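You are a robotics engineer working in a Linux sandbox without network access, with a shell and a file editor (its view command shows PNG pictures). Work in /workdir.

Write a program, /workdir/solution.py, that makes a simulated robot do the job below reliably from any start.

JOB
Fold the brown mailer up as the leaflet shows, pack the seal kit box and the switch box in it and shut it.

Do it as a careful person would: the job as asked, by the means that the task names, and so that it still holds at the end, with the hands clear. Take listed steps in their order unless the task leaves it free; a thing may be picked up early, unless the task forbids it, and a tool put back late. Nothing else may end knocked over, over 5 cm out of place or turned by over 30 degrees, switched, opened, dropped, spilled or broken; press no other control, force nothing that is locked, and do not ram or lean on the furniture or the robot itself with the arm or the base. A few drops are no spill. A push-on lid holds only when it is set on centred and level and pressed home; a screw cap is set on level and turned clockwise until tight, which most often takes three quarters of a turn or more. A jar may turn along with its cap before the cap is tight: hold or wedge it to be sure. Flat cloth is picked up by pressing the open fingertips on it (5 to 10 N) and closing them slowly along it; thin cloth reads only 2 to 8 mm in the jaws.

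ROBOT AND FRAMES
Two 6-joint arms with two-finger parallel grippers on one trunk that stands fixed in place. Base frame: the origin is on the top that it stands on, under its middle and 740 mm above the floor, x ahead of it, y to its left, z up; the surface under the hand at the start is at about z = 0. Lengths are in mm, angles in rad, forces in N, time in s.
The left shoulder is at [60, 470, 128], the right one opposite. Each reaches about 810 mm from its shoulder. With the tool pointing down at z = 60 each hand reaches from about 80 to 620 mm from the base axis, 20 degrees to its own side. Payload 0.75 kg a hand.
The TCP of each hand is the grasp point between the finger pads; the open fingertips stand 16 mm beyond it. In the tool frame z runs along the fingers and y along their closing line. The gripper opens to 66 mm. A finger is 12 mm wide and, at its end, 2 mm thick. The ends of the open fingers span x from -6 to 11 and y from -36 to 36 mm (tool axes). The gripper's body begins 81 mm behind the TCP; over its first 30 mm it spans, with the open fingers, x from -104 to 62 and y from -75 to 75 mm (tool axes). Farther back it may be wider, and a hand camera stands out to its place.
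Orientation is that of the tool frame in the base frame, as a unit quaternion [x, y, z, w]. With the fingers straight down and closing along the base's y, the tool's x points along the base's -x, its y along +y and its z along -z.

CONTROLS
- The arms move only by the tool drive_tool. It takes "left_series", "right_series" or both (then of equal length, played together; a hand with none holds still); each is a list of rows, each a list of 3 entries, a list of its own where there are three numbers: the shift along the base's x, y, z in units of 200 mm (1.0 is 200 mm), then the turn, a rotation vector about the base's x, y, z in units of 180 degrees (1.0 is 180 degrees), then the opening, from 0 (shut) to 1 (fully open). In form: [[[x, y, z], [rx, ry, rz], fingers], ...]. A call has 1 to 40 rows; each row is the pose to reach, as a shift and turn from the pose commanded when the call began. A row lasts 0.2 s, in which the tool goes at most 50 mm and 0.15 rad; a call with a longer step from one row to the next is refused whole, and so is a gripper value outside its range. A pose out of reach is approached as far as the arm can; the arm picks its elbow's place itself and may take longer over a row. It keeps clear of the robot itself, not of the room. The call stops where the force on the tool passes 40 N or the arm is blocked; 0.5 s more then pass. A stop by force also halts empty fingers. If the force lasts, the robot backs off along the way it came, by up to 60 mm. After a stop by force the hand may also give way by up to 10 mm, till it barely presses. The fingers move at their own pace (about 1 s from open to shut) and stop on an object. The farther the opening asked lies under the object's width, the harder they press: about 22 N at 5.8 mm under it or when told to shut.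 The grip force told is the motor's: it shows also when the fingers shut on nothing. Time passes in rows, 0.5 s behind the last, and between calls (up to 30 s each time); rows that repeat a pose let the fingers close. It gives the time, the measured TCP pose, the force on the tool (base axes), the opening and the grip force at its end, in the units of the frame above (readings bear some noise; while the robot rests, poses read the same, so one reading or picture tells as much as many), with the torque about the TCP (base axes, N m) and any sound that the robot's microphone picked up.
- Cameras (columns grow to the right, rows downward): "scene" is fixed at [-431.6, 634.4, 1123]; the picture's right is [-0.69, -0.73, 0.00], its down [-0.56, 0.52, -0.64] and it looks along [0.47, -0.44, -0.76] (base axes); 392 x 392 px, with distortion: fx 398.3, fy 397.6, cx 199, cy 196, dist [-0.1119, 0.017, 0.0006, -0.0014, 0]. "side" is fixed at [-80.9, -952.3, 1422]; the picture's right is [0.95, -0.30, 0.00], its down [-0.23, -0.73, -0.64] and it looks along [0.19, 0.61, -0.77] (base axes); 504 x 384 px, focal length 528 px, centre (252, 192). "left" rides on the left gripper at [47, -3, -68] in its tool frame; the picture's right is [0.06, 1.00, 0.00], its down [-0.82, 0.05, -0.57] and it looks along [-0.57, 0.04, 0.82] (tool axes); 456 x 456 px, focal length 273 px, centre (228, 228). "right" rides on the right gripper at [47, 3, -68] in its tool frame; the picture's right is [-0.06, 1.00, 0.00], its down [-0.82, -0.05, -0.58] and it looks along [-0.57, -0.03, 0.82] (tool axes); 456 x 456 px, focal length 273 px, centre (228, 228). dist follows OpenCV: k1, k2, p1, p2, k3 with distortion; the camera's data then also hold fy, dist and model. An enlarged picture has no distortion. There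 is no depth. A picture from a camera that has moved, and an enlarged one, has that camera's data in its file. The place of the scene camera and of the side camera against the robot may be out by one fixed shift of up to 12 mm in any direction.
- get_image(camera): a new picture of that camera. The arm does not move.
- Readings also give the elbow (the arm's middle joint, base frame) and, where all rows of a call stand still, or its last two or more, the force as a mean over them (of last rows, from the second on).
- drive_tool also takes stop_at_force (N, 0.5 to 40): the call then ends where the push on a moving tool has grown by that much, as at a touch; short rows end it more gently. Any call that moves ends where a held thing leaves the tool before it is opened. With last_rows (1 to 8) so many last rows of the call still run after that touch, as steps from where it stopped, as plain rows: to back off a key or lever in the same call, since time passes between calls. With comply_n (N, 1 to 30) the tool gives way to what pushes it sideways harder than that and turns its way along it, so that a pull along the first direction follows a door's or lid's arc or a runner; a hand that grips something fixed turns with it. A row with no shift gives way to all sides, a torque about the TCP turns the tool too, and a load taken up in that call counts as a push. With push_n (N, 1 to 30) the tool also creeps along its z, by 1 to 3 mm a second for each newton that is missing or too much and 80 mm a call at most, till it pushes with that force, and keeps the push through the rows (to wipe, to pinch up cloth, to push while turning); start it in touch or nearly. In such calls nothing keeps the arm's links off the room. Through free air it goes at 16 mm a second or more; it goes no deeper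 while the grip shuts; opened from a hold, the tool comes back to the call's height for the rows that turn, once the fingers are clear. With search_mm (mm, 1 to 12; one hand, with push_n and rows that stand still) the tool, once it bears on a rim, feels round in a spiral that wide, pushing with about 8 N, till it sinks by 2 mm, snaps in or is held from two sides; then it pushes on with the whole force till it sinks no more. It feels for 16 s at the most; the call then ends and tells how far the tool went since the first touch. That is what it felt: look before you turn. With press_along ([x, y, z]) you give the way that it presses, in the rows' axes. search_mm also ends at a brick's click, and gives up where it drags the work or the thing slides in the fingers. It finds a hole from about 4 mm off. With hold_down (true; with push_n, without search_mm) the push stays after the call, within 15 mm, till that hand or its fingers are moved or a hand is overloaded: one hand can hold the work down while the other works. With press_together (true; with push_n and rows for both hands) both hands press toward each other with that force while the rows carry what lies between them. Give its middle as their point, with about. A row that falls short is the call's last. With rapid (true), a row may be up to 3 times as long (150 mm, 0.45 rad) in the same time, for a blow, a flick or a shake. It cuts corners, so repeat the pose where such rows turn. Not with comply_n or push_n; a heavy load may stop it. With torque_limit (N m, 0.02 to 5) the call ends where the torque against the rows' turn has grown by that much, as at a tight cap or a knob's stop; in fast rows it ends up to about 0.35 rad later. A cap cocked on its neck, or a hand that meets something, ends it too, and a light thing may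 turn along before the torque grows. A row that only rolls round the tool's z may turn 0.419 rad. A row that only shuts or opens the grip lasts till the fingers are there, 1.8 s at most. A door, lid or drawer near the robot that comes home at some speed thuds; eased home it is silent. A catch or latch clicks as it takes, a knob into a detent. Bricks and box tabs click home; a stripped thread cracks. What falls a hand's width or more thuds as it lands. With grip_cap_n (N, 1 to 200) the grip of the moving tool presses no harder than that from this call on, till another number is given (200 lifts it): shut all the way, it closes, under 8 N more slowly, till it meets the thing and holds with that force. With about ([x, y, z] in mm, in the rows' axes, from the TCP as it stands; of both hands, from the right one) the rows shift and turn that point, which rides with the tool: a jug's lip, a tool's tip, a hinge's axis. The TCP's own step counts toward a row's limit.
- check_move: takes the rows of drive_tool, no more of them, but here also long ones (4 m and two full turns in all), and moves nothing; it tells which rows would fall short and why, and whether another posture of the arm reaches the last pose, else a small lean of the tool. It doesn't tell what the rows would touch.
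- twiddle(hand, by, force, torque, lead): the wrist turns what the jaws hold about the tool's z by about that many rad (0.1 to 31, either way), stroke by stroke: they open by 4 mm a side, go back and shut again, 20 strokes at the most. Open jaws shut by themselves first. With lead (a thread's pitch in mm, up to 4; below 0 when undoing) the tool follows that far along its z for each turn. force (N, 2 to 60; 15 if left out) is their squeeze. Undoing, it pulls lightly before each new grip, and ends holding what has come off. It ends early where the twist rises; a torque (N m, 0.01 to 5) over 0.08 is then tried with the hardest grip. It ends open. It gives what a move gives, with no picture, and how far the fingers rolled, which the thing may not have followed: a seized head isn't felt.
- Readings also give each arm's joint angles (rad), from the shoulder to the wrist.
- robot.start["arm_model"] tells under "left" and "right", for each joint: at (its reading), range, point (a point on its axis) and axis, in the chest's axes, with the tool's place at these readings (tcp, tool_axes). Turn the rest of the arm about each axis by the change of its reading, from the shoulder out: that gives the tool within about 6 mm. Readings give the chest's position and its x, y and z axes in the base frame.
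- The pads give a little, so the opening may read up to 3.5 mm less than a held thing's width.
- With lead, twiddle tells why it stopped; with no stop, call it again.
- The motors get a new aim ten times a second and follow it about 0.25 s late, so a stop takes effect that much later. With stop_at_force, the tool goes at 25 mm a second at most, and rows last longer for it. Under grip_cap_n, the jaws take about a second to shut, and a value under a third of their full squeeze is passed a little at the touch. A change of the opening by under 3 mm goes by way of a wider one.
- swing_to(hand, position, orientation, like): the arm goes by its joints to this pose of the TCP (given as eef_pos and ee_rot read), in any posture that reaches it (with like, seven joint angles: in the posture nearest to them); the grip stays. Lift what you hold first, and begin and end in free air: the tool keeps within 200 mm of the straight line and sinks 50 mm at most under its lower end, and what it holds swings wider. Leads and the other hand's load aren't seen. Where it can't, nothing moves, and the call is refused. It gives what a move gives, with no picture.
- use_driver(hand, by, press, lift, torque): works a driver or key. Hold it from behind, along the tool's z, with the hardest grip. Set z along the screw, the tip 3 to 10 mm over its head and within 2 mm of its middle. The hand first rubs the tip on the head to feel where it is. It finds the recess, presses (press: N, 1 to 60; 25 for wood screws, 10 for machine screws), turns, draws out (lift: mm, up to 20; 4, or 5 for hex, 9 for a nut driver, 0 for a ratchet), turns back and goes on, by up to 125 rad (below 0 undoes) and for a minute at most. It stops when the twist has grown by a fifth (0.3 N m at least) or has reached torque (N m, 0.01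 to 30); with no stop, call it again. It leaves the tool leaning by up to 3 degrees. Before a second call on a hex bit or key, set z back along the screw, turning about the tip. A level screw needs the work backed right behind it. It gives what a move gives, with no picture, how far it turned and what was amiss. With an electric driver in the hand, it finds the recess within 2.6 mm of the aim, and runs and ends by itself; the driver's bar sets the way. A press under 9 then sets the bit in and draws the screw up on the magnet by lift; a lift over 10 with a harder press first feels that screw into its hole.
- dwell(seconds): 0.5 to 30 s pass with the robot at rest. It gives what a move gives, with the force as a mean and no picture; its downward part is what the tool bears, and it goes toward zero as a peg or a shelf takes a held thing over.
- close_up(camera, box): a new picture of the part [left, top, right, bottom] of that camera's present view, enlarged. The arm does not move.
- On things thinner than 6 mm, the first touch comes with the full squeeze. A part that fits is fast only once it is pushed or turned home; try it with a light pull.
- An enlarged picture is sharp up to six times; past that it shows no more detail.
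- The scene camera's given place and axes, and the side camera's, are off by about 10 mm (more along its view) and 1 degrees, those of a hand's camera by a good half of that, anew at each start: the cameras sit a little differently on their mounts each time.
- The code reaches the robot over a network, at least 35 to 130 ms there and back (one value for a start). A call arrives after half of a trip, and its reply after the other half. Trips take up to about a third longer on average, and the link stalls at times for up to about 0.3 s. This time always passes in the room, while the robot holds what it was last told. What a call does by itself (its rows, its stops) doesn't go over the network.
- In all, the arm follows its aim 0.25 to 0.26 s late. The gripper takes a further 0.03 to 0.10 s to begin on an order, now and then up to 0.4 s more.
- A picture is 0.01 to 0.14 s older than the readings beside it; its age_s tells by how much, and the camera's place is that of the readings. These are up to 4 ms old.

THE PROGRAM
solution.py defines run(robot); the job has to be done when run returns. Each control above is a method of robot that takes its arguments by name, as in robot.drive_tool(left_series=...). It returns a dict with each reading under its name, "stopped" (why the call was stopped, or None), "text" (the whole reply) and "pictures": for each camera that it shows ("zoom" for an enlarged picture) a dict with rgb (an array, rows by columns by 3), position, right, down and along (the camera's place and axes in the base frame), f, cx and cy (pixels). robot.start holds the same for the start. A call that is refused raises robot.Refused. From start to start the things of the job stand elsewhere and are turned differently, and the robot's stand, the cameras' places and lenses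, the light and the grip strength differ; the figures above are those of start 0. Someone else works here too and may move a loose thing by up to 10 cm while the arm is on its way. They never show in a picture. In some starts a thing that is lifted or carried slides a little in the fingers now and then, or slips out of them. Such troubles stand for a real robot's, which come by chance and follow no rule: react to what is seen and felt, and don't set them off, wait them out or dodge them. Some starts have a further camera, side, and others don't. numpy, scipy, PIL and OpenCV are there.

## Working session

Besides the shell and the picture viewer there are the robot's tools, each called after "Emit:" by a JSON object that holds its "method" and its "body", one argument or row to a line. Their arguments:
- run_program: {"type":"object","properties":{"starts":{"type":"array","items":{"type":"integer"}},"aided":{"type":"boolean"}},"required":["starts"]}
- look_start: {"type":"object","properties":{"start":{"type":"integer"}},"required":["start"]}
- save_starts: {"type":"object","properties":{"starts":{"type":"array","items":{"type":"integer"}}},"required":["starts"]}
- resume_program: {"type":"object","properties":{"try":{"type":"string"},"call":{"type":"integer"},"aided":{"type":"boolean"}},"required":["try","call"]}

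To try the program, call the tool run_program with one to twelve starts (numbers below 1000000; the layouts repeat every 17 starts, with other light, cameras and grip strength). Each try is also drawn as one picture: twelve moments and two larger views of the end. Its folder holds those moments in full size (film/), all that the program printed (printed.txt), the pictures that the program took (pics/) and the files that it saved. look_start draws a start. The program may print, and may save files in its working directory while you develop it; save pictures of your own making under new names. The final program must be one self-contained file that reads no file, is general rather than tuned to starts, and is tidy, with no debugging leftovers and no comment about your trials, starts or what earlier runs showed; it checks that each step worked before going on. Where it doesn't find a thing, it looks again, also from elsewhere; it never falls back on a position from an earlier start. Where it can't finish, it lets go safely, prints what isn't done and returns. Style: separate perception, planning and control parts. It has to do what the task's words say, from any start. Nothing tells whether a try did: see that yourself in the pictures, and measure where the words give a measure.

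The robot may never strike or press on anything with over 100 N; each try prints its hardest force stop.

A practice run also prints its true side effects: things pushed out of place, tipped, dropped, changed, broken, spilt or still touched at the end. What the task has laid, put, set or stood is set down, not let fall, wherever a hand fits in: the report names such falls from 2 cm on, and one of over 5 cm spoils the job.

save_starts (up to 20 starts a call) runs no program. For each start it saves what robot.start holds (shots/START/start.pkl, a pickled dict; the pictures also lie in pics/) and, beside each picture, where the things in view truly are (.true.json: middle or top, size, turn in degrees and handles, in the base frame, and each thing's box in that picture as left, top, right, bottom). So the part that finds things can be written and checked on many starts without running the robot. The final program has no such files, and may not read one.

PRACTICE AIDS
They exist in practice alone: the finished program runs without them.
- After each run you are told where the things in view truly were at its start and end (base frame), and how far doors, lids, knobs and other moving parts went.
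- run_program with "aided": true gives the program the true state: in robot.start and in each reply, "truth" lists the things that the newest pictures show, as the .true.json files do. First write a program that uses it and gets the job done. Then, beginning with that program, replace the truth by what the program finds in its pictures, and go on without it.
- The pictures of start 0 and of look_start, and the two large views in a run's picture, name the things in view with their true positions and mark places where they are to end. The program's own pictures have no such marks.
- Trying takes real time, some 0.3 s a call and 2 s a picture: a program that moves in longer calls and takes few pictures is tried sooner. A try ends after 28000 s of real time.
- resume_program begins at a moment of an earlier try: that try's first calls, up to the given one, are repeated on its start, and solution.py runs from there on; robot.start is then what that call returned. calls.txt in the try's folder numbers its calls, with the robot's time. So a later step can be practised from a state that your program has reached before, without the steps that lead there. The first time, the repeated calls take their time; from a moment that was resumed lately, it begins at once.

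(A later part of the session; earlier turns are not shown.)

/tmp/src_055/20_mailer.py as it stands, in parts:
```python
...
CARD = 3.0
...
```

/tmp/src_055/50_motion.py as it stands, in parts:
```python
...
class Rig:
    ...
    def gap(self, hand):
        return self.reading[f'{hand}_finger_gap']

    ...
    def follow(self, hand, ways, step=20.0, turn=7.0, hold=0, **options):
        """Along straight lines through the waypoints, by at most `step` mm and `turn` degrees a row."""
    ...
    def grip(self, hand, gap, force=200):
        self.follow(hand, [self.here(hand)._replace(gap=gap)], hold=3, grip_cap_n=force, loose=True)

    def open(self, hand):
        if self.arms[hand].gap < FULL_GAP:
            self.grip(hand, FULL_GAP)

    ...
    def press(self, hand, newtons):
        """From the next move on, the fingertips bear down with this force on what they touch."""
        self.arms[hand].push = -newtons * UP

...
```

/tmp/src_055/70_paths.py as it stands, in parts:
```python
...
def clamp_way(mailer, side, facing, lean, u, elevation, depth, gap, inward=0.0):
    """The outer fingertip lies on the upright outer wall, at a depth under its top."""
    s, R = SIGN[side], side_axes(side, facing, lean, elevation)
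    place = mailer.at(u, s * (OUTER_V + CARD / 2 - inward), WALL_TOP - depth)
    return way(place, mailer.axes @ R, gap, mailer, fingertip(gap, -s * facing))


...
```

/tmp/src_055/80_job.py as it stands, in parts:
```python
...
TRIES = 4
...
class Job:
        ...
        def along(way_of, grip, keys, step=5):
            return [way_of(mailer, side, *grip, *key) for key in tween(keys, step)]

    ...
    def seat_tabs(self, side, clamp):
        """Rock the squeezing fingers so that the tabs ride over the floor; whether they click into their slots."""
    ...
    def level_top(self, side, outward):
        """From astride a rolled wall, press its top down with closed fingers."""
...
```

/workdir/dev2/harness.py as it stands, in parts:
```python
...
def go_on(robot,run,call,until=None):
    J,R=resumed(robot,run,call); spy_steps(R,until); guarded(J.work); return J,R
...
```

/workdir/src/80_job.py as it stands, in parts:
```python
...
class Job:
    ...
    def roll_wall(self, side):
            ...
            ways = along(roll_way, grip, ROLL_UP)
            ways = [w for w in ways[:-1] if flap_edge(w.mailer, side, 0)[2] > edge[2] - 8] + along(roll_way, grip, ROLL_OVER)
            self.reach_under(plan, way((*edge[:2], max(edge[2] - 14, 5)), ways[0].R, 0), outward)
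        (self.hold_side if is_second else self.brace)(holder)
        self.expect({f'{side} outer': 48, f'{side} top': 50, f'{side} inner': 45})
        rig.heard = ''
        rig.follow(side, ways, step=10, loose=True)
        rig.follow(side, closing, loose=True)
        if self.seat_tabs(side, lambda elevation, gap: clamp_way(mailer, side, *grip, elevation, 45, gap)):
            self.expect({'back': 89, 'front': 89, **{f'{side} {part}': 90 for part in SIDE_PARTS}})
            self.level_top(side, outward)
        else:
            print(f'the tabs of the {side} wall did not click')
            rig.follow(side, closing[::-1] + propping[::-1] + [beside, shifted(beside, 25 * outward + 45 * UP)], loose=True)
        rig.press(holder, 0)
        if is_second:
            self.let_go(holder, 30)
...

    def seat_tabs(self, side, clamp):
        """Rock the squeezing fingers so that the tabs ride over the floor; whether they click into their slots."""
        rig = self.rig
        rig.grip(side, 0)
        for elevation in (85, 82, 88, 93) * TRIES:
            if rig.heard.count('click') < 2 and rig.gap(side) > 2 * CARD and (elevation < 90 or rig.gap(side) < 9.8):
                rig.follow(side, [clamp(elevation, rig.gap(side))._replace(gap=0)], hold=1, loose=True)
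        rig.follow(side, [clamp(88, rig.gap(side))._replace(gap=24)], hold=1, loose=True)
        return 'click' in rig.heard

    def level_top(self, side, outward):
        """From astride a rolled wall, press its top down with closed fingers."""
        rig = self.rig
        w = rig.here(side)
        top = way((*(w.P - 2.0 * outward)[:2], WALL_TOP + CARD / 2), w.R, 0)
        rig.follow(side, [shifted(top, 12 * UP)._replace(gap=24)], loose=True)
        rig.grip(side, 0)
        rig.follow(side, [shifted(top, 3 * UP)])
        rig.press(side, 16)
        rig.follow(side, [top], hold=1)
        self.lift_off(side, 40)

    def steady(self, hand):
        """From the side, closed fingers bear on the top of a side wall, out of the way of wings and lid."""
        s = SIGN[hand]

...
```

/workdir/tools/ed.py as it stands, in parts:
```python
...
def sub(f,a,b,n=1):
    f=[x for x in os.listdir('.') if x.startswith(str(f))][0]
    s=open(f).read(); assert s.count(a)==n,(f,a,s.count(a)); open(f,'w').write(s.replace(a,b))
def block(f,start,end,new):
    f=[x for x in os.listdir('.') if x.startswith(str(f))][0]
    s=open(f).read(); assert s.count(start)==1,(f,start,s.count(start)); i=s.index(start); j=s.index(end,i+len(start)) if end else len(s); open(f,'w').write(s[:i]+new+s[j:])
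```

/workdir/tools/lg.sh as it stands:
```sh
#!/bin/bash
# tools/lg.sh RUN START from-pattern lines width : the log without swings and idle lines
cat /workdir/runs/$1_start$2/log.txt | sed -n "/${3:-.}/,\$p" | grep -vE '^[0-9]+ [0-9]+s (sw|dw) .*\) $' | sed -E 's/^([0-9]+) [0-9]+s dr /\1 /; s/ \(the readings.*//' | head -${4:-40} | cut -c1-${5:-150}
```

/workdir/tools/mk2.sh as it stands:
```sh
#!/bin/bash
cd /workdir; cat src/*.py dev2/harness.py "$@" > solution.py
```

```bash
cd /workdir && cat src/50_motion.py; sed -n 200,300p src/70_paths.py; cat tools/ed.py
```

```text
# =============================================================== control

def is_direct(hand, start, goal):
    """Whether the tool keeps near its straight line as the joints turn evenly."""
    path = np.array([linkage(hand, q)[0] for q in np.linspace(start, goal, 9)])
    bulge = np.linalg.norm(path - np.linspace(path[0], path[-1], 9), axis=1).max()
    return bulge < 150 and path[:, 2].min() > min(path[0, 2], path[-1, 2]) - 35


class Rig:
    """Moves the arms along waypoints given in the true base frame."""

    def __init__(self, robot):
        self.robot = robot
        self.reading = robot.start
        self.arms = {hand: Arm(hand) for hand in SIGN}
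        self.planner = Planner(self.arms)
        self.heard = ''
        self.adrift = set(SIGN)
        for hand, arm in self.arms.items():
            arm.rest_at(self.joints(hand))

    def joints(self, hand):
        return np.array(self.reading[f'{hand}_joint angles'])[[0, 1, 3, 4, 5, 6]]

    def gap(self, hand):
        return self.reading[f'{hand}_finger_gap']

    def here(self, hand):
        arm = self.arms[hand]
        return Way(*arm.pose(arm.q), arm.gap, None)

    def call(self, control, hands=(), loose=False, **arguments):
        """One call to the robot. With `loose`, card that slips from the fingers is no mishap."""
        try:
            self.reading = getattr(self.robot, control)(**arguments)
        except self.robot.Refused as refusal:
            self.give_up(hands, Refusal(f'{control} was refused: {refusal}'))
        self.heard += self.reading['text']
        stopped = self.reading['stopped']
        if stopped:
            self.adrift = set(SIGN)
        if stopped and not (loose and 'left the tool' in stopped):
            self.give_up(hands, Mishap(stopped))
        if 'out of reach' in self.reading['text']:
            self.give_up(hands, Cramped('a pose was out of reach'))

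    def give_up(self, hands, mishap):
        for hand in hands:
            self.arms[hand].rest_at(self.joints(hand))
            self.adrift.add(hand)
        raise mishap

    def order(self, hand, joints, loose=False):
        """Command a posture outright. This also gives an arm a known command again after a stop."""
        P, R = linkage(hand, joints)[:2]
        self.arms[hand].commanded = joints
        self.adrift.discard(hand)
        self.call('swing_to', [hand], loose, hand=hand, position=P.tolist(),
                  orientation=Rotation.from_matrix(R).as_quat().tolist(), like=[*joints[:2], 0.0, *joints[2:]])

    def wait(self, seconds):
        for _ in range(-(-seconds // 30)):
            self.call('dwell', seconds=min(seconds, 30))

    def swing(self, hand, goal):
        """Joint-space move, in pieces that the robot accepts."""
        arm = self.arms[hand]
        for _ in range(10):
            for share in (1.0, 0.65, 0.5, 0.35, 0.2, 0.1):
                q = arm.q + share * (goal - arm.q)
                if is_direct(hand, arm.q, q) and (share in (1.0, 0.1) or abs(q[4]) > 0.3):
                    try:
                        self.order(hand, arm.order_for(q))
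                    except Refusal:
                        continue
                    if share == 1.0:
                        return
                    break
        raise Mishap(f'the {hand} arm cannot swing to its goal')

    def travel(self, hand, w, flipped, mailer, touched=()):
        """Through free air to a waypoint; the grip stays as it is."""
        goal = self.arms[hand].joints(w.P, w.R, flipped)
        if goal is None:
            raise Cramped('a pose is out of reach')
        self.travel_to(hand, goal, mailer, touched)

    def travel_to(self, hand, goal, mailer, touched=()):
        if np.abs(goal - self.arms[hand].q).max() > 0.01:
            for q in self.planner.route(hand, goal, self.arms[hand].gap, mailer, touched):
                self.swing(hand, q)

    def follow(self, hand, ways, step=20.0, turn=7.0, hold=0, **options):
        """Along straight lines through the waypoints, by at most `step` mm and `turn` degrees a row."""
        arm = self.arms[hand]
        flipped = arm.q[4] + arm.errors[4] < 0
        last, q, targets = self.here(hand), arm.q, []
        for w in ways:
            goal = arm.joints(w.P, w.R, flipped)
            if goal is None:
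                raise Cramped('a pose is out of reach')
            spin = np.degrees(np.linalg.norm(rotvec(w.R @ last.R.T)))
            n = int(max(np.linalg.norm(w.P - last.P) / step, spin / turn, np.abs(goal - q).max() / 0.2) - 1e-3) + 1
            targets += [(arm.joints(*between(last, w, k / n)[:2], flipped), w.gap) for k in range(1, n + 1)]
            last, q = w, goal
        if any(q is None for q, _ in targets):
            raise Cramped('a path leaves the reach of the arm')
        rows, q0 = [], arm.commanded
        for q, gap in targets + targets[-1:] * hold:
            q = arm.order_for(q)
            (P0, R0), (P, R) = linkage(hand, q0)[:2], linkage(hand, q)[:2]
            n = int(max(np.linalg.norm(P - P0) / 46, np.linalg.norm(rotvec(R @ R0.T)) / 0.14)) + 1
            rows += [(q0 + (q - q0) * k / n, gap) for k in range(1, n + 1)]
            q0 = q
        self.play(hand, rows, **options)

    def play(self, hand, rows, **options):
        """Send postures and openings to an arm; after a harmless stop, go on from the row that it ended in."""
        arm = self.arms[hand]
        while rows:
            for stopped in (OTHER[hand], hand) * 3:
                if stopped in self.adrift:
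                    self.order(stopped, self.arms[stopped].commanded, loose=True)
            (P0, R0), series = linkage(hand, arm.commanded)[:2], []
            for q, arm.gap in rows[:20]:
                P, R = linkage(hand, q)[:2]
                series.append([((P - P0) / 200).tolist(), (rotvec(R @ R0.T) / np.pi).tolist(), arm.gap / FULL_GAP])
            self.call('drive_tool', [hand], **{f'{hand}_series': series}, **options)
            row = re.search(r'row (\d+)', self.reading['stopped'] or '')
            played = int(row.group(1)) if row else len(series)
            arm.commanded, rows = rows[played - 1][0], rows[played - (played > 1 and bool(row)):]

    def grip(self, hand, gap, force=200):
        self.follow(hand, [self.here(hand)._replace(gap=gap)], hold=3, grip_cap_n=force, loose=True)

    def open(self, hand):
        if self.arms[hand].gap < FULL_GAP:
            self.grip(hand, FULL_GAP)

    def rise(self, hand, bearing):
        """Up out of everything's way, and round to a bearing from the shoulder (rad, inward)."""
        q = self.planner.raised(hand, self.arms[hand].q, 560)
        high = self.planner.raised(hand, q, 560, 260, bearing)
        for goal in (q, np.r_[high[:3], 0.0, np.pi - 0.1 - high[1] - high[2], 0.0]):
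            if np.abs(goal - self.arms[hand].q).max() > 0.05:
                self.swing(hand, goal)

    def press(self, hand, newtons):
        """From the next move on, the fingertips bear down with this force on what they touch."""
        self.arms[hand].push = -newtons * UP

    def drag(self, hand, ways, newtons):
        """Follow waypoints while the robot keeps the fingertips pressed down by feel."""
        self.follow(hand, ways, step=5, turn=2, push_n=newtons, press_along=(-UP).tolist())
        self.adrift.add(hand)

    def feel(self, hand, w, point):
        """Touch down at a waypoint; how much higher than planned a point of the tool came to rest."""
        self.follow(hand, [shifted(w, 6 * UP), shifted(w, 2 * UP)])
        self.press(hand, 10)
        self.follow(hand, [shifted(w, -UP)], hold=1)
        P, R = self.arms[hand].pose(self.joints(hand))
        self.press(hand, 0)
        self.follow(hand, [shifted(w, 7 * UP)])
        return (P + R @ point - w.P - w.R @ point)[2]


def tucking_way(mailer, side, facing, lean, lid, tuck, tilt, room):
    """The front fingertip lies on the tuck; the other closes in to meet the lid."""
    state, R = lid_state(mailer, lid, tuck), lid_axes(mailer, side, facing, lean, tilt)
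    place = state.point('tuck', TUCK_U + 36, 28 * SIGN[side], 0)
    normal = state.frame('lid')[0][:, 2]
    gap = (state.point('lid', TUCK_U, 0, 0) - place) @ normal / min(facing * R[:, 1] @ normal, -0.01)
    gap = min(gap + room, FULL_GAP)
    return way(place, R, gap, state, fingertip(gap, -facing))


def shutting_way(mailer, side, facing, lean, lid, tilt, gap=FULL_GAP):
    """The rear fingertip lies on the lid, near the tuck."""
    state, R = lid_state(mailer, lid, 178 - lid), lid_axes(mailer, side, facing, lean, tilt)
    return way(state.point('lid', TUCK_U - 28, 28 * SIGN[side], 0), R, gap, state, fingertip(gap, facing))


def is_packed(box, mailer):
    """Whether a box lies in the mailer, clear of where the wings and the tuck go."""
    u, v, _ = mailer.local(box_corners(box)).T
    return u.min() > -53 and u.max() < 64 and np.abs(v).max() < 82


def is_inside(box, mailer):
    """Whether a box lies between the mailer's standing walls, in whatever way."""
    u, v, _ = mailer.local((box.x, box.y, 0))
    return mailer['front'] > 64 and abs(u) < WALL_U and abs(v) < EAR_V


def carrying_courses(box, stops_of):
    """The hand's turn against a box, and the places that the box passes over; the first tells which way it turns."""
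    for turn in (0, 180):
        stops = stops_of(turn)
        for spin in wrapped(stops[0].yaw - box.yaw) + np.array([0, 360, -360]):
            if abs(spin) < 225:
                yield turn, [box._replace(x=(box.x + stops[0].x) / 2, y=(box.y + stops[0].y) / 2, yaw=box.yaw + spin / 2), *stops]


def box_way(box, turn, height, gap, mailer=None):
    """The fingers stand on either side of a box, across its width, their tips at a height over its floor."""
    R = aim(UP, (cos(box.yaw + turn), sin(box.yaw + turn), 0))
    return way((box.x, box.y, box.floor + height), R, gap, mailer, TIP + (14, 0, 0))


def shoulder_offset(box):
    """From the nearer shoulder to a box, seen from above."""
    return (box.x, box.y) - shoulder('left' if box.y > 0 else 'right')[:2]


def folding_zone(course):
    """Outlines of what the blank sweeps over on its course and on to the work place, and of the hands' room beside it."""
    states = course + [course[0].placed(*WORK_PLACE).bent({'back': 60})]
    swept = np.vstack([face_points(state) for state in states] + [cuboid((300, 700), (-140, 140), (0,))])
    beside = [cuboid((215, 295), (240 * s, 375 * s), (0,)) for s in SIGN.values()]
    return [cv2.convexHull(points[points[:, 2] < 60, :2].astype(np.float32)) for points in [swept] + beside]


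def clearance(box, zone):
    return min(-cv2.pointPolygonTest(outline, (x, y), True) for outline in zone for x, y, _ in box_corners(box))


def is_free_for(table, box, room):
    return table.carries(box_corners(box)) and table.room(surface_points(box_corners(box), 20)) > room


def parking_place(table, box, zone):
    """The nearest free place outside the zone, in easy reach of the hand on the box's side."""
    s = 1 if box.y > 0 else -1
    spots = [Box(box.name, x, s * y, 0.0, 0.0)
             for x in range(-40, 540, 20) for y in range(260, 800, 20)]
    spots = [spot for spot in spots if 250 < np.linalg.norm(shoulder_offset(spot)) < 480 and clearance(spot, zone) > 70]
    spots.sort(key=lambda spot: np.hypot(spot.x - box.x, spot.y - box.y))
    for spot in spots:
        if is_free_for(table, spot, 45):
            return spot
    raise Mishap(f'there is no place for the {box.name}')


def reachable_place(table, box):
    """Where a box that is too far or too near to be picked up can be slid to."""
    offset = shoulder_offset(box)
    radius = np.linalg.norm(offset)
    least = min(20.0, table.room(surface_points(box_corners(box), 20)) - 3)
    for share, turn in product((1, 0.6), (0, 20, -20, 40, -40, 60, -60)):
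        length = share * (min(490 - radius, -50) if radius > 380 else max(270 - radius, 50)) / cos(turn)
        dx, dy = yawed(turn)[:2, :2] @ offset * length / radius
        swept = [box._replace(x=box.x + k * dx, y=box.y + k * dy) for k in (0.25, 0.5, 0.75, 1)]
        if all(is_free_for(table, step, least) for step in swept):
            return swept[-1]
    raise Mishap(f'the {box.name} cannot be slid within reach')
import os; os.chdir('/workdir/src')
def sub(f,a,b,n=1):
    f=[x for x in os.listdir('.') if x.startswith(str(f))][0]
    s=open(f).read(); assert s.count(a)==n,(f,a,s.count(a)); open(f,'w').write(s.replace(a,b))
def block(f,start,end,new):
    f=[x for x in os.listdir('.') if x.startswith(str(f))][0]
    s=open(f).read(); assert s.count(start)==1,(f,start,s.count(start)); i=s.index(start); j=s.index(end,i+len(start)) if end else len(s); open(f,'w').write(s[:i]+new+s[j:])
```

```bash
cd /workdir && cat > /tmp/e.py <<'E'
exec(open('/workdir/tools/ed.py').read())
sub(80,"lambda elevation, gap: clamp_way(mailer, side, *grip, elevation, 45, gap)):","partial(clamp_way, mailer, side, *grip)):")
block(80,"    def seat_tabs(","    def level_top(",'''    def seat_tabs(self, side, clamp):
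        """Rock the squeezing fingers so that the tabs ride over the floor; whether they click into their slots."""
        rig = self.rig
        for attempt in range(TRIES):
            if attempt > 1 and 'click' not in rig.heard and rig.gap(side) < 9.8:
                self.draw_down(side, clamp, 4 * attempt + 2)
            if rig.heard.count('click') < 2 and (attempt == 0 or rig.arms[side].gap > 0 or attempt > 1):
                rig.grip(side, 0)
            for elevation in (85, 82, 88, 93):
                if rig.heard.count('click') < 2 and rig.gap(side) > 2 * CARD and (elevation < 90 or rig.gap(side) < 9.8):
                    rig.follow(side, [clamp(elevation, 45, rig.gap(side))._replace(gap=0)], hold=1, loose=True)
        rig.follow(side, [clamp(88, 45, rig.gap(side))._replace(gap=24)], hold=1, loose=True)
        return 'click' in rig.heard

    def draw_down(self, side, clamp, newtons):
        """Where the tabs hang above their slots, the fingers slide down the wall and take its inner half along."""
        rig = self.rig
        rig.follow(side, [clamp(88, depth, 8)._replace(gap=15) for depth in (45, 45, 30)], loose=True)
        rig.grip(side, 0, newtons)
        rig.press(side, 2 * newtons)
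        for depth in (32,36,40,44,48):
            rig.follow(side, [clamp(88, depth, rig.gap(side))._replace(gap=0)], step=3, loose=True)
        rig.press(side, 0)

''')
E
python3 /tmp/e.py; cat > dev2/x4.py <<'E'
def run(robot):
    go_on(robot,'057_start109',552,'right wall')
E
tools/mk2.sh dev2/x4.py
```

```text
(no output)
```

Emit:
{"method": "resume_program", "body": {
  "try": "057_start109",
  "call": 552,
  "aided": true
}}

```text
start 109: the program ran to its end; ended at 1224 s after 270 calls; force stops 0; side effects: none; picture: runs/058_start109/film.png
truly, at the start (base frame, mm): brown mailer middle [141.0, 142.0, 2.0], turned -107.0 degrees; seal kit box middle [421.0, 5.0, 13.0], turned -151.0 degrees; brown mailer inside top [145.0, 141.0, 3.0], turned -107.0 degrees; switch box middle [334.0, -280.0, 11.0], turned -82.0 degrees; brown mailer left lid wing middle [356.0, 194.0, 2.0], turned to 0.0 degrees (shut 90.0, open 0.0); brown mailer right lid wing middle [290.0, -21.0, 2.0], turned to 0.0 degrees (shut 90.0, open 0.0); brown mailer lid middle [322.0, 87.0, 2.0], turned to -0.0 degrees (shut 90.0, open 0.0); brown mailer left back ear middle [267.0, 232.0, 2.0], turned to 0.0 degrees (shut 90.0, open 0.0); brown mailer back wall middle [233.0, 114.0, 2.0], turned to -0.0 degrees (shut 90.0, open 0.0); brown mailer tuck flap middle [409.0, 60.0, 2.0], turned to -0.0 degrees (shut 90.0, open 0.0); brown mailer right back ear middle [195.0, -3.0, 2.0], turned to 0.0 degrees (shut 90.0, open 0.0); brown mailer left outer wall middle [180.0, 269.0, 2.0], turned to -0.0 degrees (shut 90.0, open 0.0); brown mailer left wall top middle [191.0, 304.0, 2.0], turned to -0.0 degrees (shut 90.0, open 0.0); brown mailer left inner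 wall middle [202.0, 340.0, 2.0], turned to -0.0 degrees (shut 90.0, open 0.0); mailer leaflet middle [601.0, 129.0, 133.0], turned -91.0 degrees; brown mailer right outer wall middle [102.0, 15.0, 2.0], turned to 0.0 degrees (shut 90.0, open 0.0)
truly, at the end (base frame, mm): brown mailer middle [277.0, -4.0, 2.0], turned -92.0 degrees; seal kit box middle [413.0, 401.0, 10.0], turned 0.0 degrees; brown mailer inside top [281.0, -4.0, 3.0], turned -92.0 degrees; switch box middle [422.0, -321.0, 11.0], turned 0.0 degrees; brown mailer tuck flap middle [371.0, -7.0, 217.0], turned to -0.0 degrees (shut 90.0, open 0.0); brown mailer left lid wing middle [362.0, 106.0, 129.0], turned to 0.1 degrees (shut 90.0, open 0.0); brown mailer right lid wing middle [353.0, -119.0, 129.0], turned to 0.1 degrees (shut 90.0, open 0.0); brown mailer left inner wall middle [282.0, 105.0, 72.0], turned to 72.0 degrees (shut 90.0, open 0.0); brown mailer lid middle [357.0, -7.0, 128.0], turned to -0.2 degrees (shut 90.0, open 0.0); brown mailer left wall top middle [283.0, 137.0, 58.0], turned to 38.1 degrees (shut 90.0, open 0.0); brown mailer right inner wall middle [270.0, -200.0, 47.0], turned to 0.6 degrees (shut 90.0, open 0.0); brown mailer left front ear middle [244.0, 94.0, 37.0], turned to 86.5 degrees (shut 90.0, open 0.0); brown mailer left back ear middle [320.0, 94.0, 38.0], turned to 80.6 degrees (shut 90.0, open 0.0); brown mailer left outer wall middle [282.0, 116.0, 28.0], turned to 51.5 degrees (shut 90.0, open 0.0); brown mailer right wall top middle [271.0, -167.0, 31.0], turned to 0.5 degrees (shut 90.0, open 0.0); brown mailer right back ear middle [314.0, -111.0, 38.0], turned to 67.1 degrees (shut 90.0, open 0.0)
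truly, parts that move: brown mailer left lid wing turns from 90 (shut) to 0 (open) degrees: 0 at the start, 0 to 0.2 on the way, 0.1 at the end; brown mailer right lid wing turns from 90 (shut) to 0 (open) degrees: 0 at the start, 0 to 0.9 on the way, 0.1 at the end; brown mailer lid turns from 90 (shut) to 0 (open) degrees: -0 at the start, -0.4 to -0 on the way, -0.2 at the end; brown mailer left back ear turns from 90 (shut) to 0 (open) degrees: 0 at the start, -9.9 to 132.3 on the way, 80.6 at the end; brown mailer back wall turns from 90 (shut) to 0 (open) degrees: -0 at the start, -0 to 140.8 on the way, 81.7 at the end; brown mailer tuck flap turns from 90 (shut) to 0 (open) degrees: -0 at the start, -0.2 to -0 on the way, -0 at the end; brown mailer right back ear turns from 90 (shut) to 0 (open) degrees: 0 at the start, -9.9 to 128.4 on the way, 67.1 at the end; brown mailer left outer wall turns from 90 (shut) to 0 (open) degrees: -0 at the start, -6 to 90.4 on the way, 51.5 at the end
```

```bash
cd /workdir; tools/lg.sh 058 109 'rolling the left wall' 70 170
```

```text
#### rolling the left wall at call 552
  plan ['left', 1, -8, -30] flip -1 {'joints': 2, 'lid': 7, 'left wing': 7, 'front': 14} 0.4s
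553 864s sw l e1/1 F[ 3 -3 2] g65.4/0 M(282,-2,-1) ba=82 fr=84 lbe=80 lfe=86 lo=50 lt=38 li=70 rbe=72 rfe=85 ro=26
  plan ['right', 10] flip -4 {'right wing': 0, 'right inner': 1, 'right top': 3, 'right outer': 6} 0.0s
562 r e1/0 F[1 1 3] g65.7/0 M(282,-2,-1) 
563 r e7/1 F[ 1 0 17] g64.4/0 M(282,-3,-1) 
564 r e6/2 F[-3 -4 11] g61.0/0 M(282,-2,-1) fr=88 rbe=73
565 r e6/2 F[-3 -4 12] g55.5/0 M(282,-2,-1) ba=83 fr=91 rbe=75
566 r e5/2 F[-4 -5 12] g50.8/0 M(282,-2,-1) rbe=78 rfe=87
567 r e4/2 F[-5 -4 12] g46.4/0 M(282,-2,-1) rbe=82
568 l e1/0 F[-2 6 0] g66.1/2 M(282,-2,-1) lbe=89 lfe=89 lo=85 lt=36
569 l e2/2 F[ 1 -4 0] g26.8/2 M(283,-4,-1) fr=90 lo=89 lt=57 li=104 rbe=78 NOTE ['stopped in row 18 (left hand): the held thing left the tool; the commanded pose is now t
570 890s sw r e5/2 F[-1 -2 10] g46.4/0 M(282,-4,-1) rbe=76
572 l e2/0 F[-2 4 1] g27.1/0 M(282,-4,-1) 
573 l e1/0 F[-1 4 4] g8.3/22 M(284,-11,-0) lt=61 li=118 rbe=82 rfe=91
574 l e6/1 F[ 4 -14 -3] g9.5/22 M(281,-5,0) rbe=73 rfe=86
575 l e5/1 F[ 3 -14 -2] g10.8/22 M(281,-3,0) rbe=72
576 l e2/0 F[-2 2 -1] g8.4/22 M(282,-3,-0) lt=61
577 l e3/1 F[-1 2 1] g8.4/22 M(282,-3,-0) 
578 l e3/1 F[ 4 -11 -2] g9.1/22 M(282,-3,-0) 
579 l e4/1 F[ 5 -14 -3] g10.3/22 M(282,-3,-0) 
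580 l e2/1 F[-2 2 0] g8.5/22 M(282,-3,-0) 
581 l e2/0 F[-3 4 1] g8.5/22 M(282,-3,-0) 
582 l e2/0 F[-1 -2 -4] g15.7/1 M(283,-1,-1) lt=60 tilt2 z5
583 l e3/0 F[ 0 -4 0] g9.2/14 M(283,-1,-1) li=119 tilt3 z6
584 l e5/0 F[ 0 -7 12] g8.6/13 M(283,-1,-1) 
585 l e1/0 F[ 0 -4 16] g8.6/12 M(283,-1,-1) 
586 l e2/0 F[-2 -2 18] g8.6/13 M(283,-1,-1) 
587 l e4/1 F[ 0 1 18] g8.7/13 M(283,-1,-1) 
588 l e5/1 F[ 0 0 18] g9.3/14 M(283,-1,-1) 
589 l e5/1 F[-2 1 0] g8.9/13 M(283,-1,-1) 
590 l e2/1 F[ 3 -7 0] g8.9/22 M(283,-1,-1) 
591 l e2/1 F[ 4 -9 1] g10.3/22 M(283,-1,-1) 
592 l e2/0 F[-2 4 1] g8.4/22 M(283,-1,-0) 
593 l e1/0 F[-2 5 0] g8.4/22 M(283,-1,-1) 
594 l e2/0 F[-1 -1 -3] g15.8/1 M(283,-2,-1) lt=59 li=115 rfe=88 tilt1 z4
595 l e3/0 F[ 1 -2 -1] g8.3/15 M(284,0,-1) li=120 tilt2 z5
596 l e2/0 F[ 1 -8 17] g8.4/14 M(283,-0,-0) rfe=86
597 l e2/0 F[ 0 -4 19] g8.4/15 M(283,-0,-0) 
598 l e4/1 F[ 0 -2 20] g8.8/14 M(283,-0,-0) 
599 l e2/1 F[ 0 -3 18] g8.9/13 M(283,-0,-0) 
600 l e2/0 F[ 0 -1 18] g8.9/13 M(283,-0,-0) 
601 l e3/0 F[-2 2 1] g8.7/22 M(283,-0,-1) 
602 l e2/0 F[ 3 -8 0] g8.7/22 M(283,-0,-1) lt=61 li=119
603 l e2/1 F[ 5 -11  0] g10.0/22 M(283,-0,-0) 
604 l e2/0 F[-2 6 -1] g8.4/22 M(283,-0,-1) 
605 l e2/0 F[-3 6 0] g8.3/22 M(283,-0,-1) 
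606 l e0/0 F[ 4 -6 -1] g24.6/0 M(283,-0,-1) lt=58 li=111
the tabs of the left wall did not click
607 l e105/15 F[ 2 -4 -1] g65.5/0 M(284,-1,-1) lo=87 lt=39 li=72 rfe=89 tilt2 z5
608 l e0/1 F[-1 0 -3] g65.5/0 M(283,-3,-1)  tilt1 z4
609 r e2/0 F[ 1 -2 -3] g47.0/0 M(283,-2,-0) fr=84 lfe=86 lo=52 rfe=84
615 946s sw r e2/0 F[ 0 0 -2] g47.0/0 M(283,-2,-0) lbe=81
617 r e1/0 F[1 1 0] g65.8/0 M(283,-2,-0) 
  look M(280,-1,-1) ba=81 fr=84 lbe=78 lfe=85 lo=51 lt=49 li=60 rbe=70 rfe=85 ro=27 ri=-4 | d(-2.7,0.5,-0.3) lt=49/38 li=60/71 ri=-4/1 share 0.83 1.8s
#### rolling the left wall at call 621
  plan ['left', 1, -8, -30] flip -1 {'joints': 2, 'left wing': 6, 'lid': 6, 'front': 14} 0.3s
  plan ['right', 10] flip -4 {'right wing': -1, 'right inner': 4, 'right top': 5, 'right outer': 8, 'front': 14} 0.0s
631 r e2/0 F[1 1 1] g65.8/0 M(283,-2,-0) 
632 r e6/1 F[ 2 0 17] g64.7/0 M(283,-3,-0) 
633 r e6/2 F[ 0 -3 14] g65.2/0 M(283,-2,-0) 
634 r e5/2 F[-2 -4 11] g58.7/0 M(283,-2,-0) ba=84 fr=88 lo=49 rbe=76 rfe=86
635 r e5/2 F[-1 -4 12] g54.9/0 M(283,-2,-0) ba=86 rbe=78
636 r e4/2 F[-2 -5 14] g51.7/0 M(283,-2,-0) ba=88 rbe=81 rfe=89
637 l e1/0 F[-2 5 1] g65.7/1 M(283,-2,-0) lbe=89 lfe=89 lo=86 rbe=83 rfe=90
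638 l e3/0 F[-3 4 1] g23.6/1 M(283,-3,-0) lo=90 lt=56 li=106 rbe=86 rfe=92
639 l e4/1 F[-4 11 6] g8.4/22 M(284,-7,1) lt=60 li=119 rfe=95
640 l e3/1 F[ 3 -11 -1] g8.9/22 M(283,-3,0) rbe=84 rfe=87
641 l e3/1 F[ 4 -12 -1] g10.3/22 M(282,-2,0) 
642 l e1/0 F[-3 5 2] g8.2/22 M(282,-2,-0) lt=61
```

```bash
cd /workdir && tools/lg.sh 058 109 'rolling the left wall at call 621' 200 130 | sed -n '16,200p' | grep -v ' sw ' | awk 'NR<32 || /look|####|plan|ba=|lt=/' | cut -c1-150 | head -80; uptime; nproc
```

```text
643 l e2/0 F[-3 5 1] g8.2/22 M(282,-2,-0) 
644 l e2/0 F[ 3 -8 -1] g9.0/22 M(282,-2,-0) lt=61 li=119
645 l e2/1 F[ 4 -12  0] g10.5/22 M(282,-2,-0) 
646 l e1/0 F[-4 4 1] g8.2/21 M(282,-1,-0) lt=62
647 l e2/0 F[-4 5 1] g8.2/22 M(282,-1,-0) 
648 l e1/0 F[ 0 -2 -3] g15.9/1 M(282,-1,-0) lt=58
649 l e2/0 F[ 0 -2 0] g8.7/10 M(282,-1,-0) li=120
650 l e1/0 F[ 2 -5 13] g8.7/10 M(283,-1,-0) 
651 l e2/1 F[ 1 -5 14] g8.8/10 M(283,-1,-0) 
652 l e3/1 F[ 1 -3 16] g8.8/10 M(283,-1,-0) 
653 l e2/0 F[ 2 -2 16] g9.3/10 M(283,-1,-0) 
654 l e3/1 F[ 2 -2 14] g9.2/11 M(283,-1,-0) 
655 l e3/0 F[ 0 1 -1] g8.7/11 M(283,-1,-0) 
656 l e2/0 F[ 4 -8 0] g8.9/22 M(282,-1,-0) 
657 l e2/1 F[ 6 -12  0] g10.0/22 M(281,-0,0) lt=60
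658 l e1/0 F[-3 6 -1] g8.4/22 M(281,0,-0) 
659 l e1/0 F[-4 7 0] g8.4/22 M(282,-0,-0) 
660 l e1/0 F[ 0 -2 -4] g15.7/1 M(282,0,-0) lt=57 li=115
661 l e2/0 F[ 2 -3 0] g8.6/14 M(282,-0,-0) lt=59 li=120
662 l e2/0 F[ 0 -4 16] g8.6/14 M(282,-0,-0) 
663 l e3/0 F[ 0 -2 20] g8.6/15 M(282,-0,-0) 
664 l e5/1 F[ 0 0 21] g8.8/16 M(282,-0,-0) 
665 l e3/1 F[ 1 -2 18] g8.8/13 M(282,-0,-0) 
666 l e3/1 F[ 1 -2 19] g8.7/14 M(282,-0,-0) 
667 l e3/0 F[0 0 0] g8.2/22 M(282,-0,-0) 
668 l e2/1 F[ 5 -10  0] g8.8/22 M(282,-0,-0) lt=61 li=119
669 l e2/1 F[ 6 -12  0] g10.3/22 M(281,0,0) 
670 l e2/0 F[-4 6 1] g8.5/22 M(281,0,0) 
671 l e1/0 F[-2 8 1] g8.5/22 M(281,-0,-0) 
672 l e1/0 F[ 3 -6 0] g24.5/0 M(281,-0,0) lt=58 li=111
the tabs of the left wall did not click
673 l e105/15 F[ 3 -3 -2] g63.7/0 M(281,-1,0) lo=83 lt=39 li=72
675 r e2/0 F[ 0 0 -3] g51.9/0 M(279,-3,0) ba=82 lfe=86 rbe=76 rfe=85
  look M(277,-2,-0) ba=81 fr=84 lbe=78 lfe=85 lo=51 lt=49 li=62 rbe=74 rfe=85 ro=26 ri=-4 | d(-3.0,0.9,-0.3) lt=49/38 li=62/72 ri=
#### rolling the left wall at call 687
  plan ['left', 1, -8, -30] flip -1 {'joints': 2, 'lid': 7, 'left wing': 7, 'front': 14} 0.2s
  plan ['right', 10] flip -4 {'right wing': -1, 'right inner': 6, 'right top': 6, 'right outer': 9, 'front': 14} 0.0s
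701 r e4/2 F[-3 -4 13] g54.7/0 M(280,-2,0) ba=86 fr=90 rbe=83 rfe=87
702 r e5/2 F[-3 -5 14] g51.2/0 M(280,-2,0) ba=88 fr=91 rbe=84
704 l e2/1 F[ 3 -4 0] g27.5/1 M(280,-5,0) lo=89 lt=56 li=105 rbe=78 rfe=86 NOTE ['stopped in row 18 (left hand): the held thing le
708 l e2/1 F[-4 9 4] g8.3/22 M(280,-9,0) lt=60 li=120 rfe=92
711 l e4/0 F[-4 3 1] g8.4/22 M(277,-3,-0) lt=61
717 l e1/0 F[-1 -2 -4] g15.8/1 M(278,-1,-1) lt=59 li=116 tilt2 z5
729 l e1/0 F[ 0 -2 -4] g16.0/1 M(278,0,-1) ba=84 lt=59 li=116 rfe=88 ro=23 tilt2 z5
741 l e1/0 F[ 3 -6 -2] g24.5/1 M(278,-0,-1) lt=58 li=110
742 l e106/15 F[ 3 -4 -2] g63.9/0 M(278,-1,-1) lt=39 li=72 rfe=88 ro=22 tilt2 z5
  look M(276,-2,-1) ba=81 fr=84 lbe=78 lfe=86 lo=51 lt=50 li=60 rbe=70 rfe=86 ro=26 ri=-3 | d(-2.7,0.9,-0.3) lt=50/38 li=60/72 rbe
#### rolling the left wall at call 756
  plan ['left', 1, -8, -30] flip -1 {'joints': 2, 'lid': 8, 'left wing': 8, 'front': 14} 0.3s
  plan ['right', 10] flip -2 {'right wing': 1, 'right inner': 6, 'right top': 7, 'right outer': 10, 'front': 14} 0.0s
769 r e6/2 F[-1 -5 11] g58.4/0 M(279,-3,-1) ba=83 fr=89 lo=50 rbe=67
772 l e2/0 F[-2 6 1] g64.2/2 M(279,-3,-1) lbe=89 lfe=89 lo=85 lt=36 rfe=91
773 l e2/0 F[-2 4 0] g28.0/1 M(279,-6,-1) lo=89 lt=55 li=105 rbe=75 rfe=96
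774 l e3/1 F[-2 9 2] g8.0/22 M(280,-10,-2) lt=59 li=120 rfe=102
777 l e2/0 F[-3 6 0] g8.3/22 M(277,-2,-2) lt=60 rfe=86
783 l e1/0 F[-1 -2 -3] g15.6/1 M(277,-3,-2) lt=58 li=117 rfe=87 ro=22 tilt1 z4
789 l e6/1 F[-1 1 20] g8.7/14 M(278,-1,-2) lt=64 li=116
791 l e3/1 F[ 4 -6 0] g8.9/22 M(278,-1,-2) lt=62 li=118
792 l e3/1 F[ 5 -9 2] g10.0/22 M(278,-1,-2) lt=60
795 l e0/0 F[ 0 -2 -4] g16.0/0 M(277,-1,-2) lt=58 li=116 rfe=88 ro=22 tilt2 z4
796 l e3/0 F[-1 -2 -1] g8.7/14 M(277,0,-2) lt=59 li=120 tilt2 z5
804 l e1/0 F[ 4 -9 0] g10.2/22 M(277,-1,-2) lt=60
807 l e1/0 F[ 3 -6 -2] g24.8/0 M(277,-1,-2) lt=58 li=111
808 l e105/15 F[ 2 -4 -2] g65.8/0 M(277,-1,-2) lo=87 lt=43 li=79 rbe=67 rfe=90 ro=24 tilt2 z5
810 r e1/0 F[ 1 0 -3] g51.7/0 M(277,-4,-2) lfe=86 lo=52 lt=38 li=72 rfe=85
  look M(274,-3,-2) ba=82 tu=-2 fr=84 lw=-2 lbe=78 lfe=86 lo=51 lt=49 li=61 rbe=68 rfe=87 ro=27 ri=-3 | d(-3.0,0.4,-0.3) lt=49/38 
 05:59:51 up 13:14,  0 users,  load average: 0.04, 0.02, 0.00
2
```

```bash
cd /workdir && for r in 054_start34 054_start36 054_start40 054_start46 054_start48 057_start105; do python3 - runs/$r <<'E'
import sys,re
r=sys.argv[1]; L=open(r+'/log.txt').read().split('\n')
i=[k for k,l in enumerate(L) if l.startswith('#### rolling the left')][0]
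print(r, L[i-1][:110])
for l in L[i:i+40]:
    if 'plan' in l and 'right' in l[:16] or re.search(r'dr r ',l) and ('ba=' in l or 'fr=' in l): print('   ',re.sub(r'M\(.*?\)','',l)[:130])
    if 'click' in l: break
E
done
```

```text
runs/054_start34   look M(279,-0,-0) ba=74 fr=79 lbe=76 lfe=85 lo=33 li=-4 rbe=77 rfe=83 ro=33 ri=-2 | d(2.3,-0.3,-0.1) li=-4/1
      plan ('right', 4) flip -12 {'right inner': -10, 'right top': -2, 'right outer': 1, 'right wing': 6} 0.1s
    524 827s dr r e5/2 F[ 2 -3 13] g60.0/0  ba=77 fr=81 rfe=80
    525 828s dr r e6/2 F[ 0 -3 14] g53.4/0  ba=80 fr=84 rbe=80
    526 829s dr r e5/2 F[ 1 -3 15] g47.3/0  ba=83 fr=86 rbe=82
    527 831s dr r e4/1 F[-1 -4 14] g41.4/0  ba=86 fr=88 rbe=84
runs/054_start36   look M(279,2,2) ba=75 fr=78 lbe=75 lfe=86 lo=33 li=-2 rbe=78 rfe=81 ro=32 | d(-1.5,0.7,0.1)  share 0.84 1.1s
      plan ('right', 4) flip -12 {'right inner': -10, 'right top': -2, 'right outer': 1, 'right wing': 6} 0.0s
    513 812s dr r e5/2 F[-2 -4 15] g59.3/0  ba=77 fr=82 rfe=79
    514 812s dr r e4/2 F[-2 -4 15] g53.6/0  ba=80 fr=84 rbe=81 rfe=82
    515 814s dr r e4/2 F[-1 -4 15] g46.9/0  ba=83 fr=86 rbe=87 rfe=87
    516 815s dr r e3/2 F[-2 -4 14] g40.9/0  ba=86 fr=89
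runs/054_start40   look M(273,-6,-4) ba=75 fr=79 lbe=75 lfe=85 lo=32 rbe=77 rfe=84 ro=32 | d(-2.4,4.0,0.7)  share 0.90 1.1s
      plan ('right', 4) flip -12 {'right inner': -11, 'right top': -2, 'right outer': 1, 'right wing': 5} 0.0s
    466 780s dr r e6/2 F[ 0 -3 14] g59.5/0  ba=78 fr=81 rbe=79
    467 780s dr r e5/2 F[-3 -4 15] g53.1/0  ba=81 fr=83 rbe=81
    468 782s dr r e5/2 F[-2 -6 15] g47.5/0  ba=84 fr=86 rbe=84
    469 783s dr r e3/2 F[-2 -4 13] g41.9/0  ba=86 fr=88 rbe=89 rfe=88
runs/054_start46   look M(275,-1,2) ba=75 fr=81 lbe=76 lfe=86 lo=31 rbe=77 rfe=84 ro=33 | d(-3.4,-1.7,-0.3)  share 0.87 1.1s
      plan ('right', 4) flip -12 {'right inner': -10, 'right top': -2, 'right outer': 1, 'right wing': 5} 0.1s
    490 785s dr r e4/2 F[ 1 -2 15] g60.2/0  ba=77 fr=84
    491 786s dr r e4/2 F[ 1 -1 16] g54.3/0  ba=80 fr=86
    492 787s dr r e4/1 F[ 0 -2 17] g49.4/0  ba=83
    493 788s dr r e4/1 F[ 2 -2 17] g44.5/0  ba=86 fr=89 rbe=84 rfe=85
runs/054_start48   look M(284,0,-1) ba=75 fr=76 lbe=79 lfe=81 lo=34 li=-4 rbe=79 rfe=83 ro=32 | d(7.0,2.6,0.2) li=-4/1 share 0.
      plan ('right', 7)  -12 {'right inner': -10, 'right top': -2, 'right outer': 4, 'right wing': 6} 0.0s
    583 944s dr r e5/2 F[-1 -2 14] g59.0/0  ba=78 fr=80
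    584 945s dr r e4/2 F[-1 -4 13] g52.1/0  ba=81 fr=83 rbe=80
    585 946s dr r e3/2 F[-2 -4 14] g46.5/0  ba=83 fr=85 rbe=83
    586 947s dr r e4/2 F[-3 -3 13] g40.1/0  ba=86 fr=88 rbe=85
runs/057_start105   look M(276,1,1) ba=74 fr=77 lbe=76 lfe=85 lo=35 li=-5 rbe=77 rfe=83 ro=34 ri=-4 | d(-1.1,-2.9,-0.9) li=-5/1 
      plan ['right', 4] flip -11 {'right inner': -10, 'right top': -1, 'right outer': 1, 'right wing': 6} 0.1s
    465 771s dr r e7/2 F[ 0 -6 11] g58.4/0  ba=77 fr=81 rfe=79
    466 772s dr r e6/2 F[-2 -6 14] g51.8/0  ba=80 fr=84 rbe=80
    467 774s dr r e5/1 F[-2 -5 13] g46.4/0  ba=82 fr=86 rbe=83 rfe=82
    468 775s dr r e6/1 F[-2 -4 13] g39.7/0  ba=85 fr=89 rbe=85 ro=25
```

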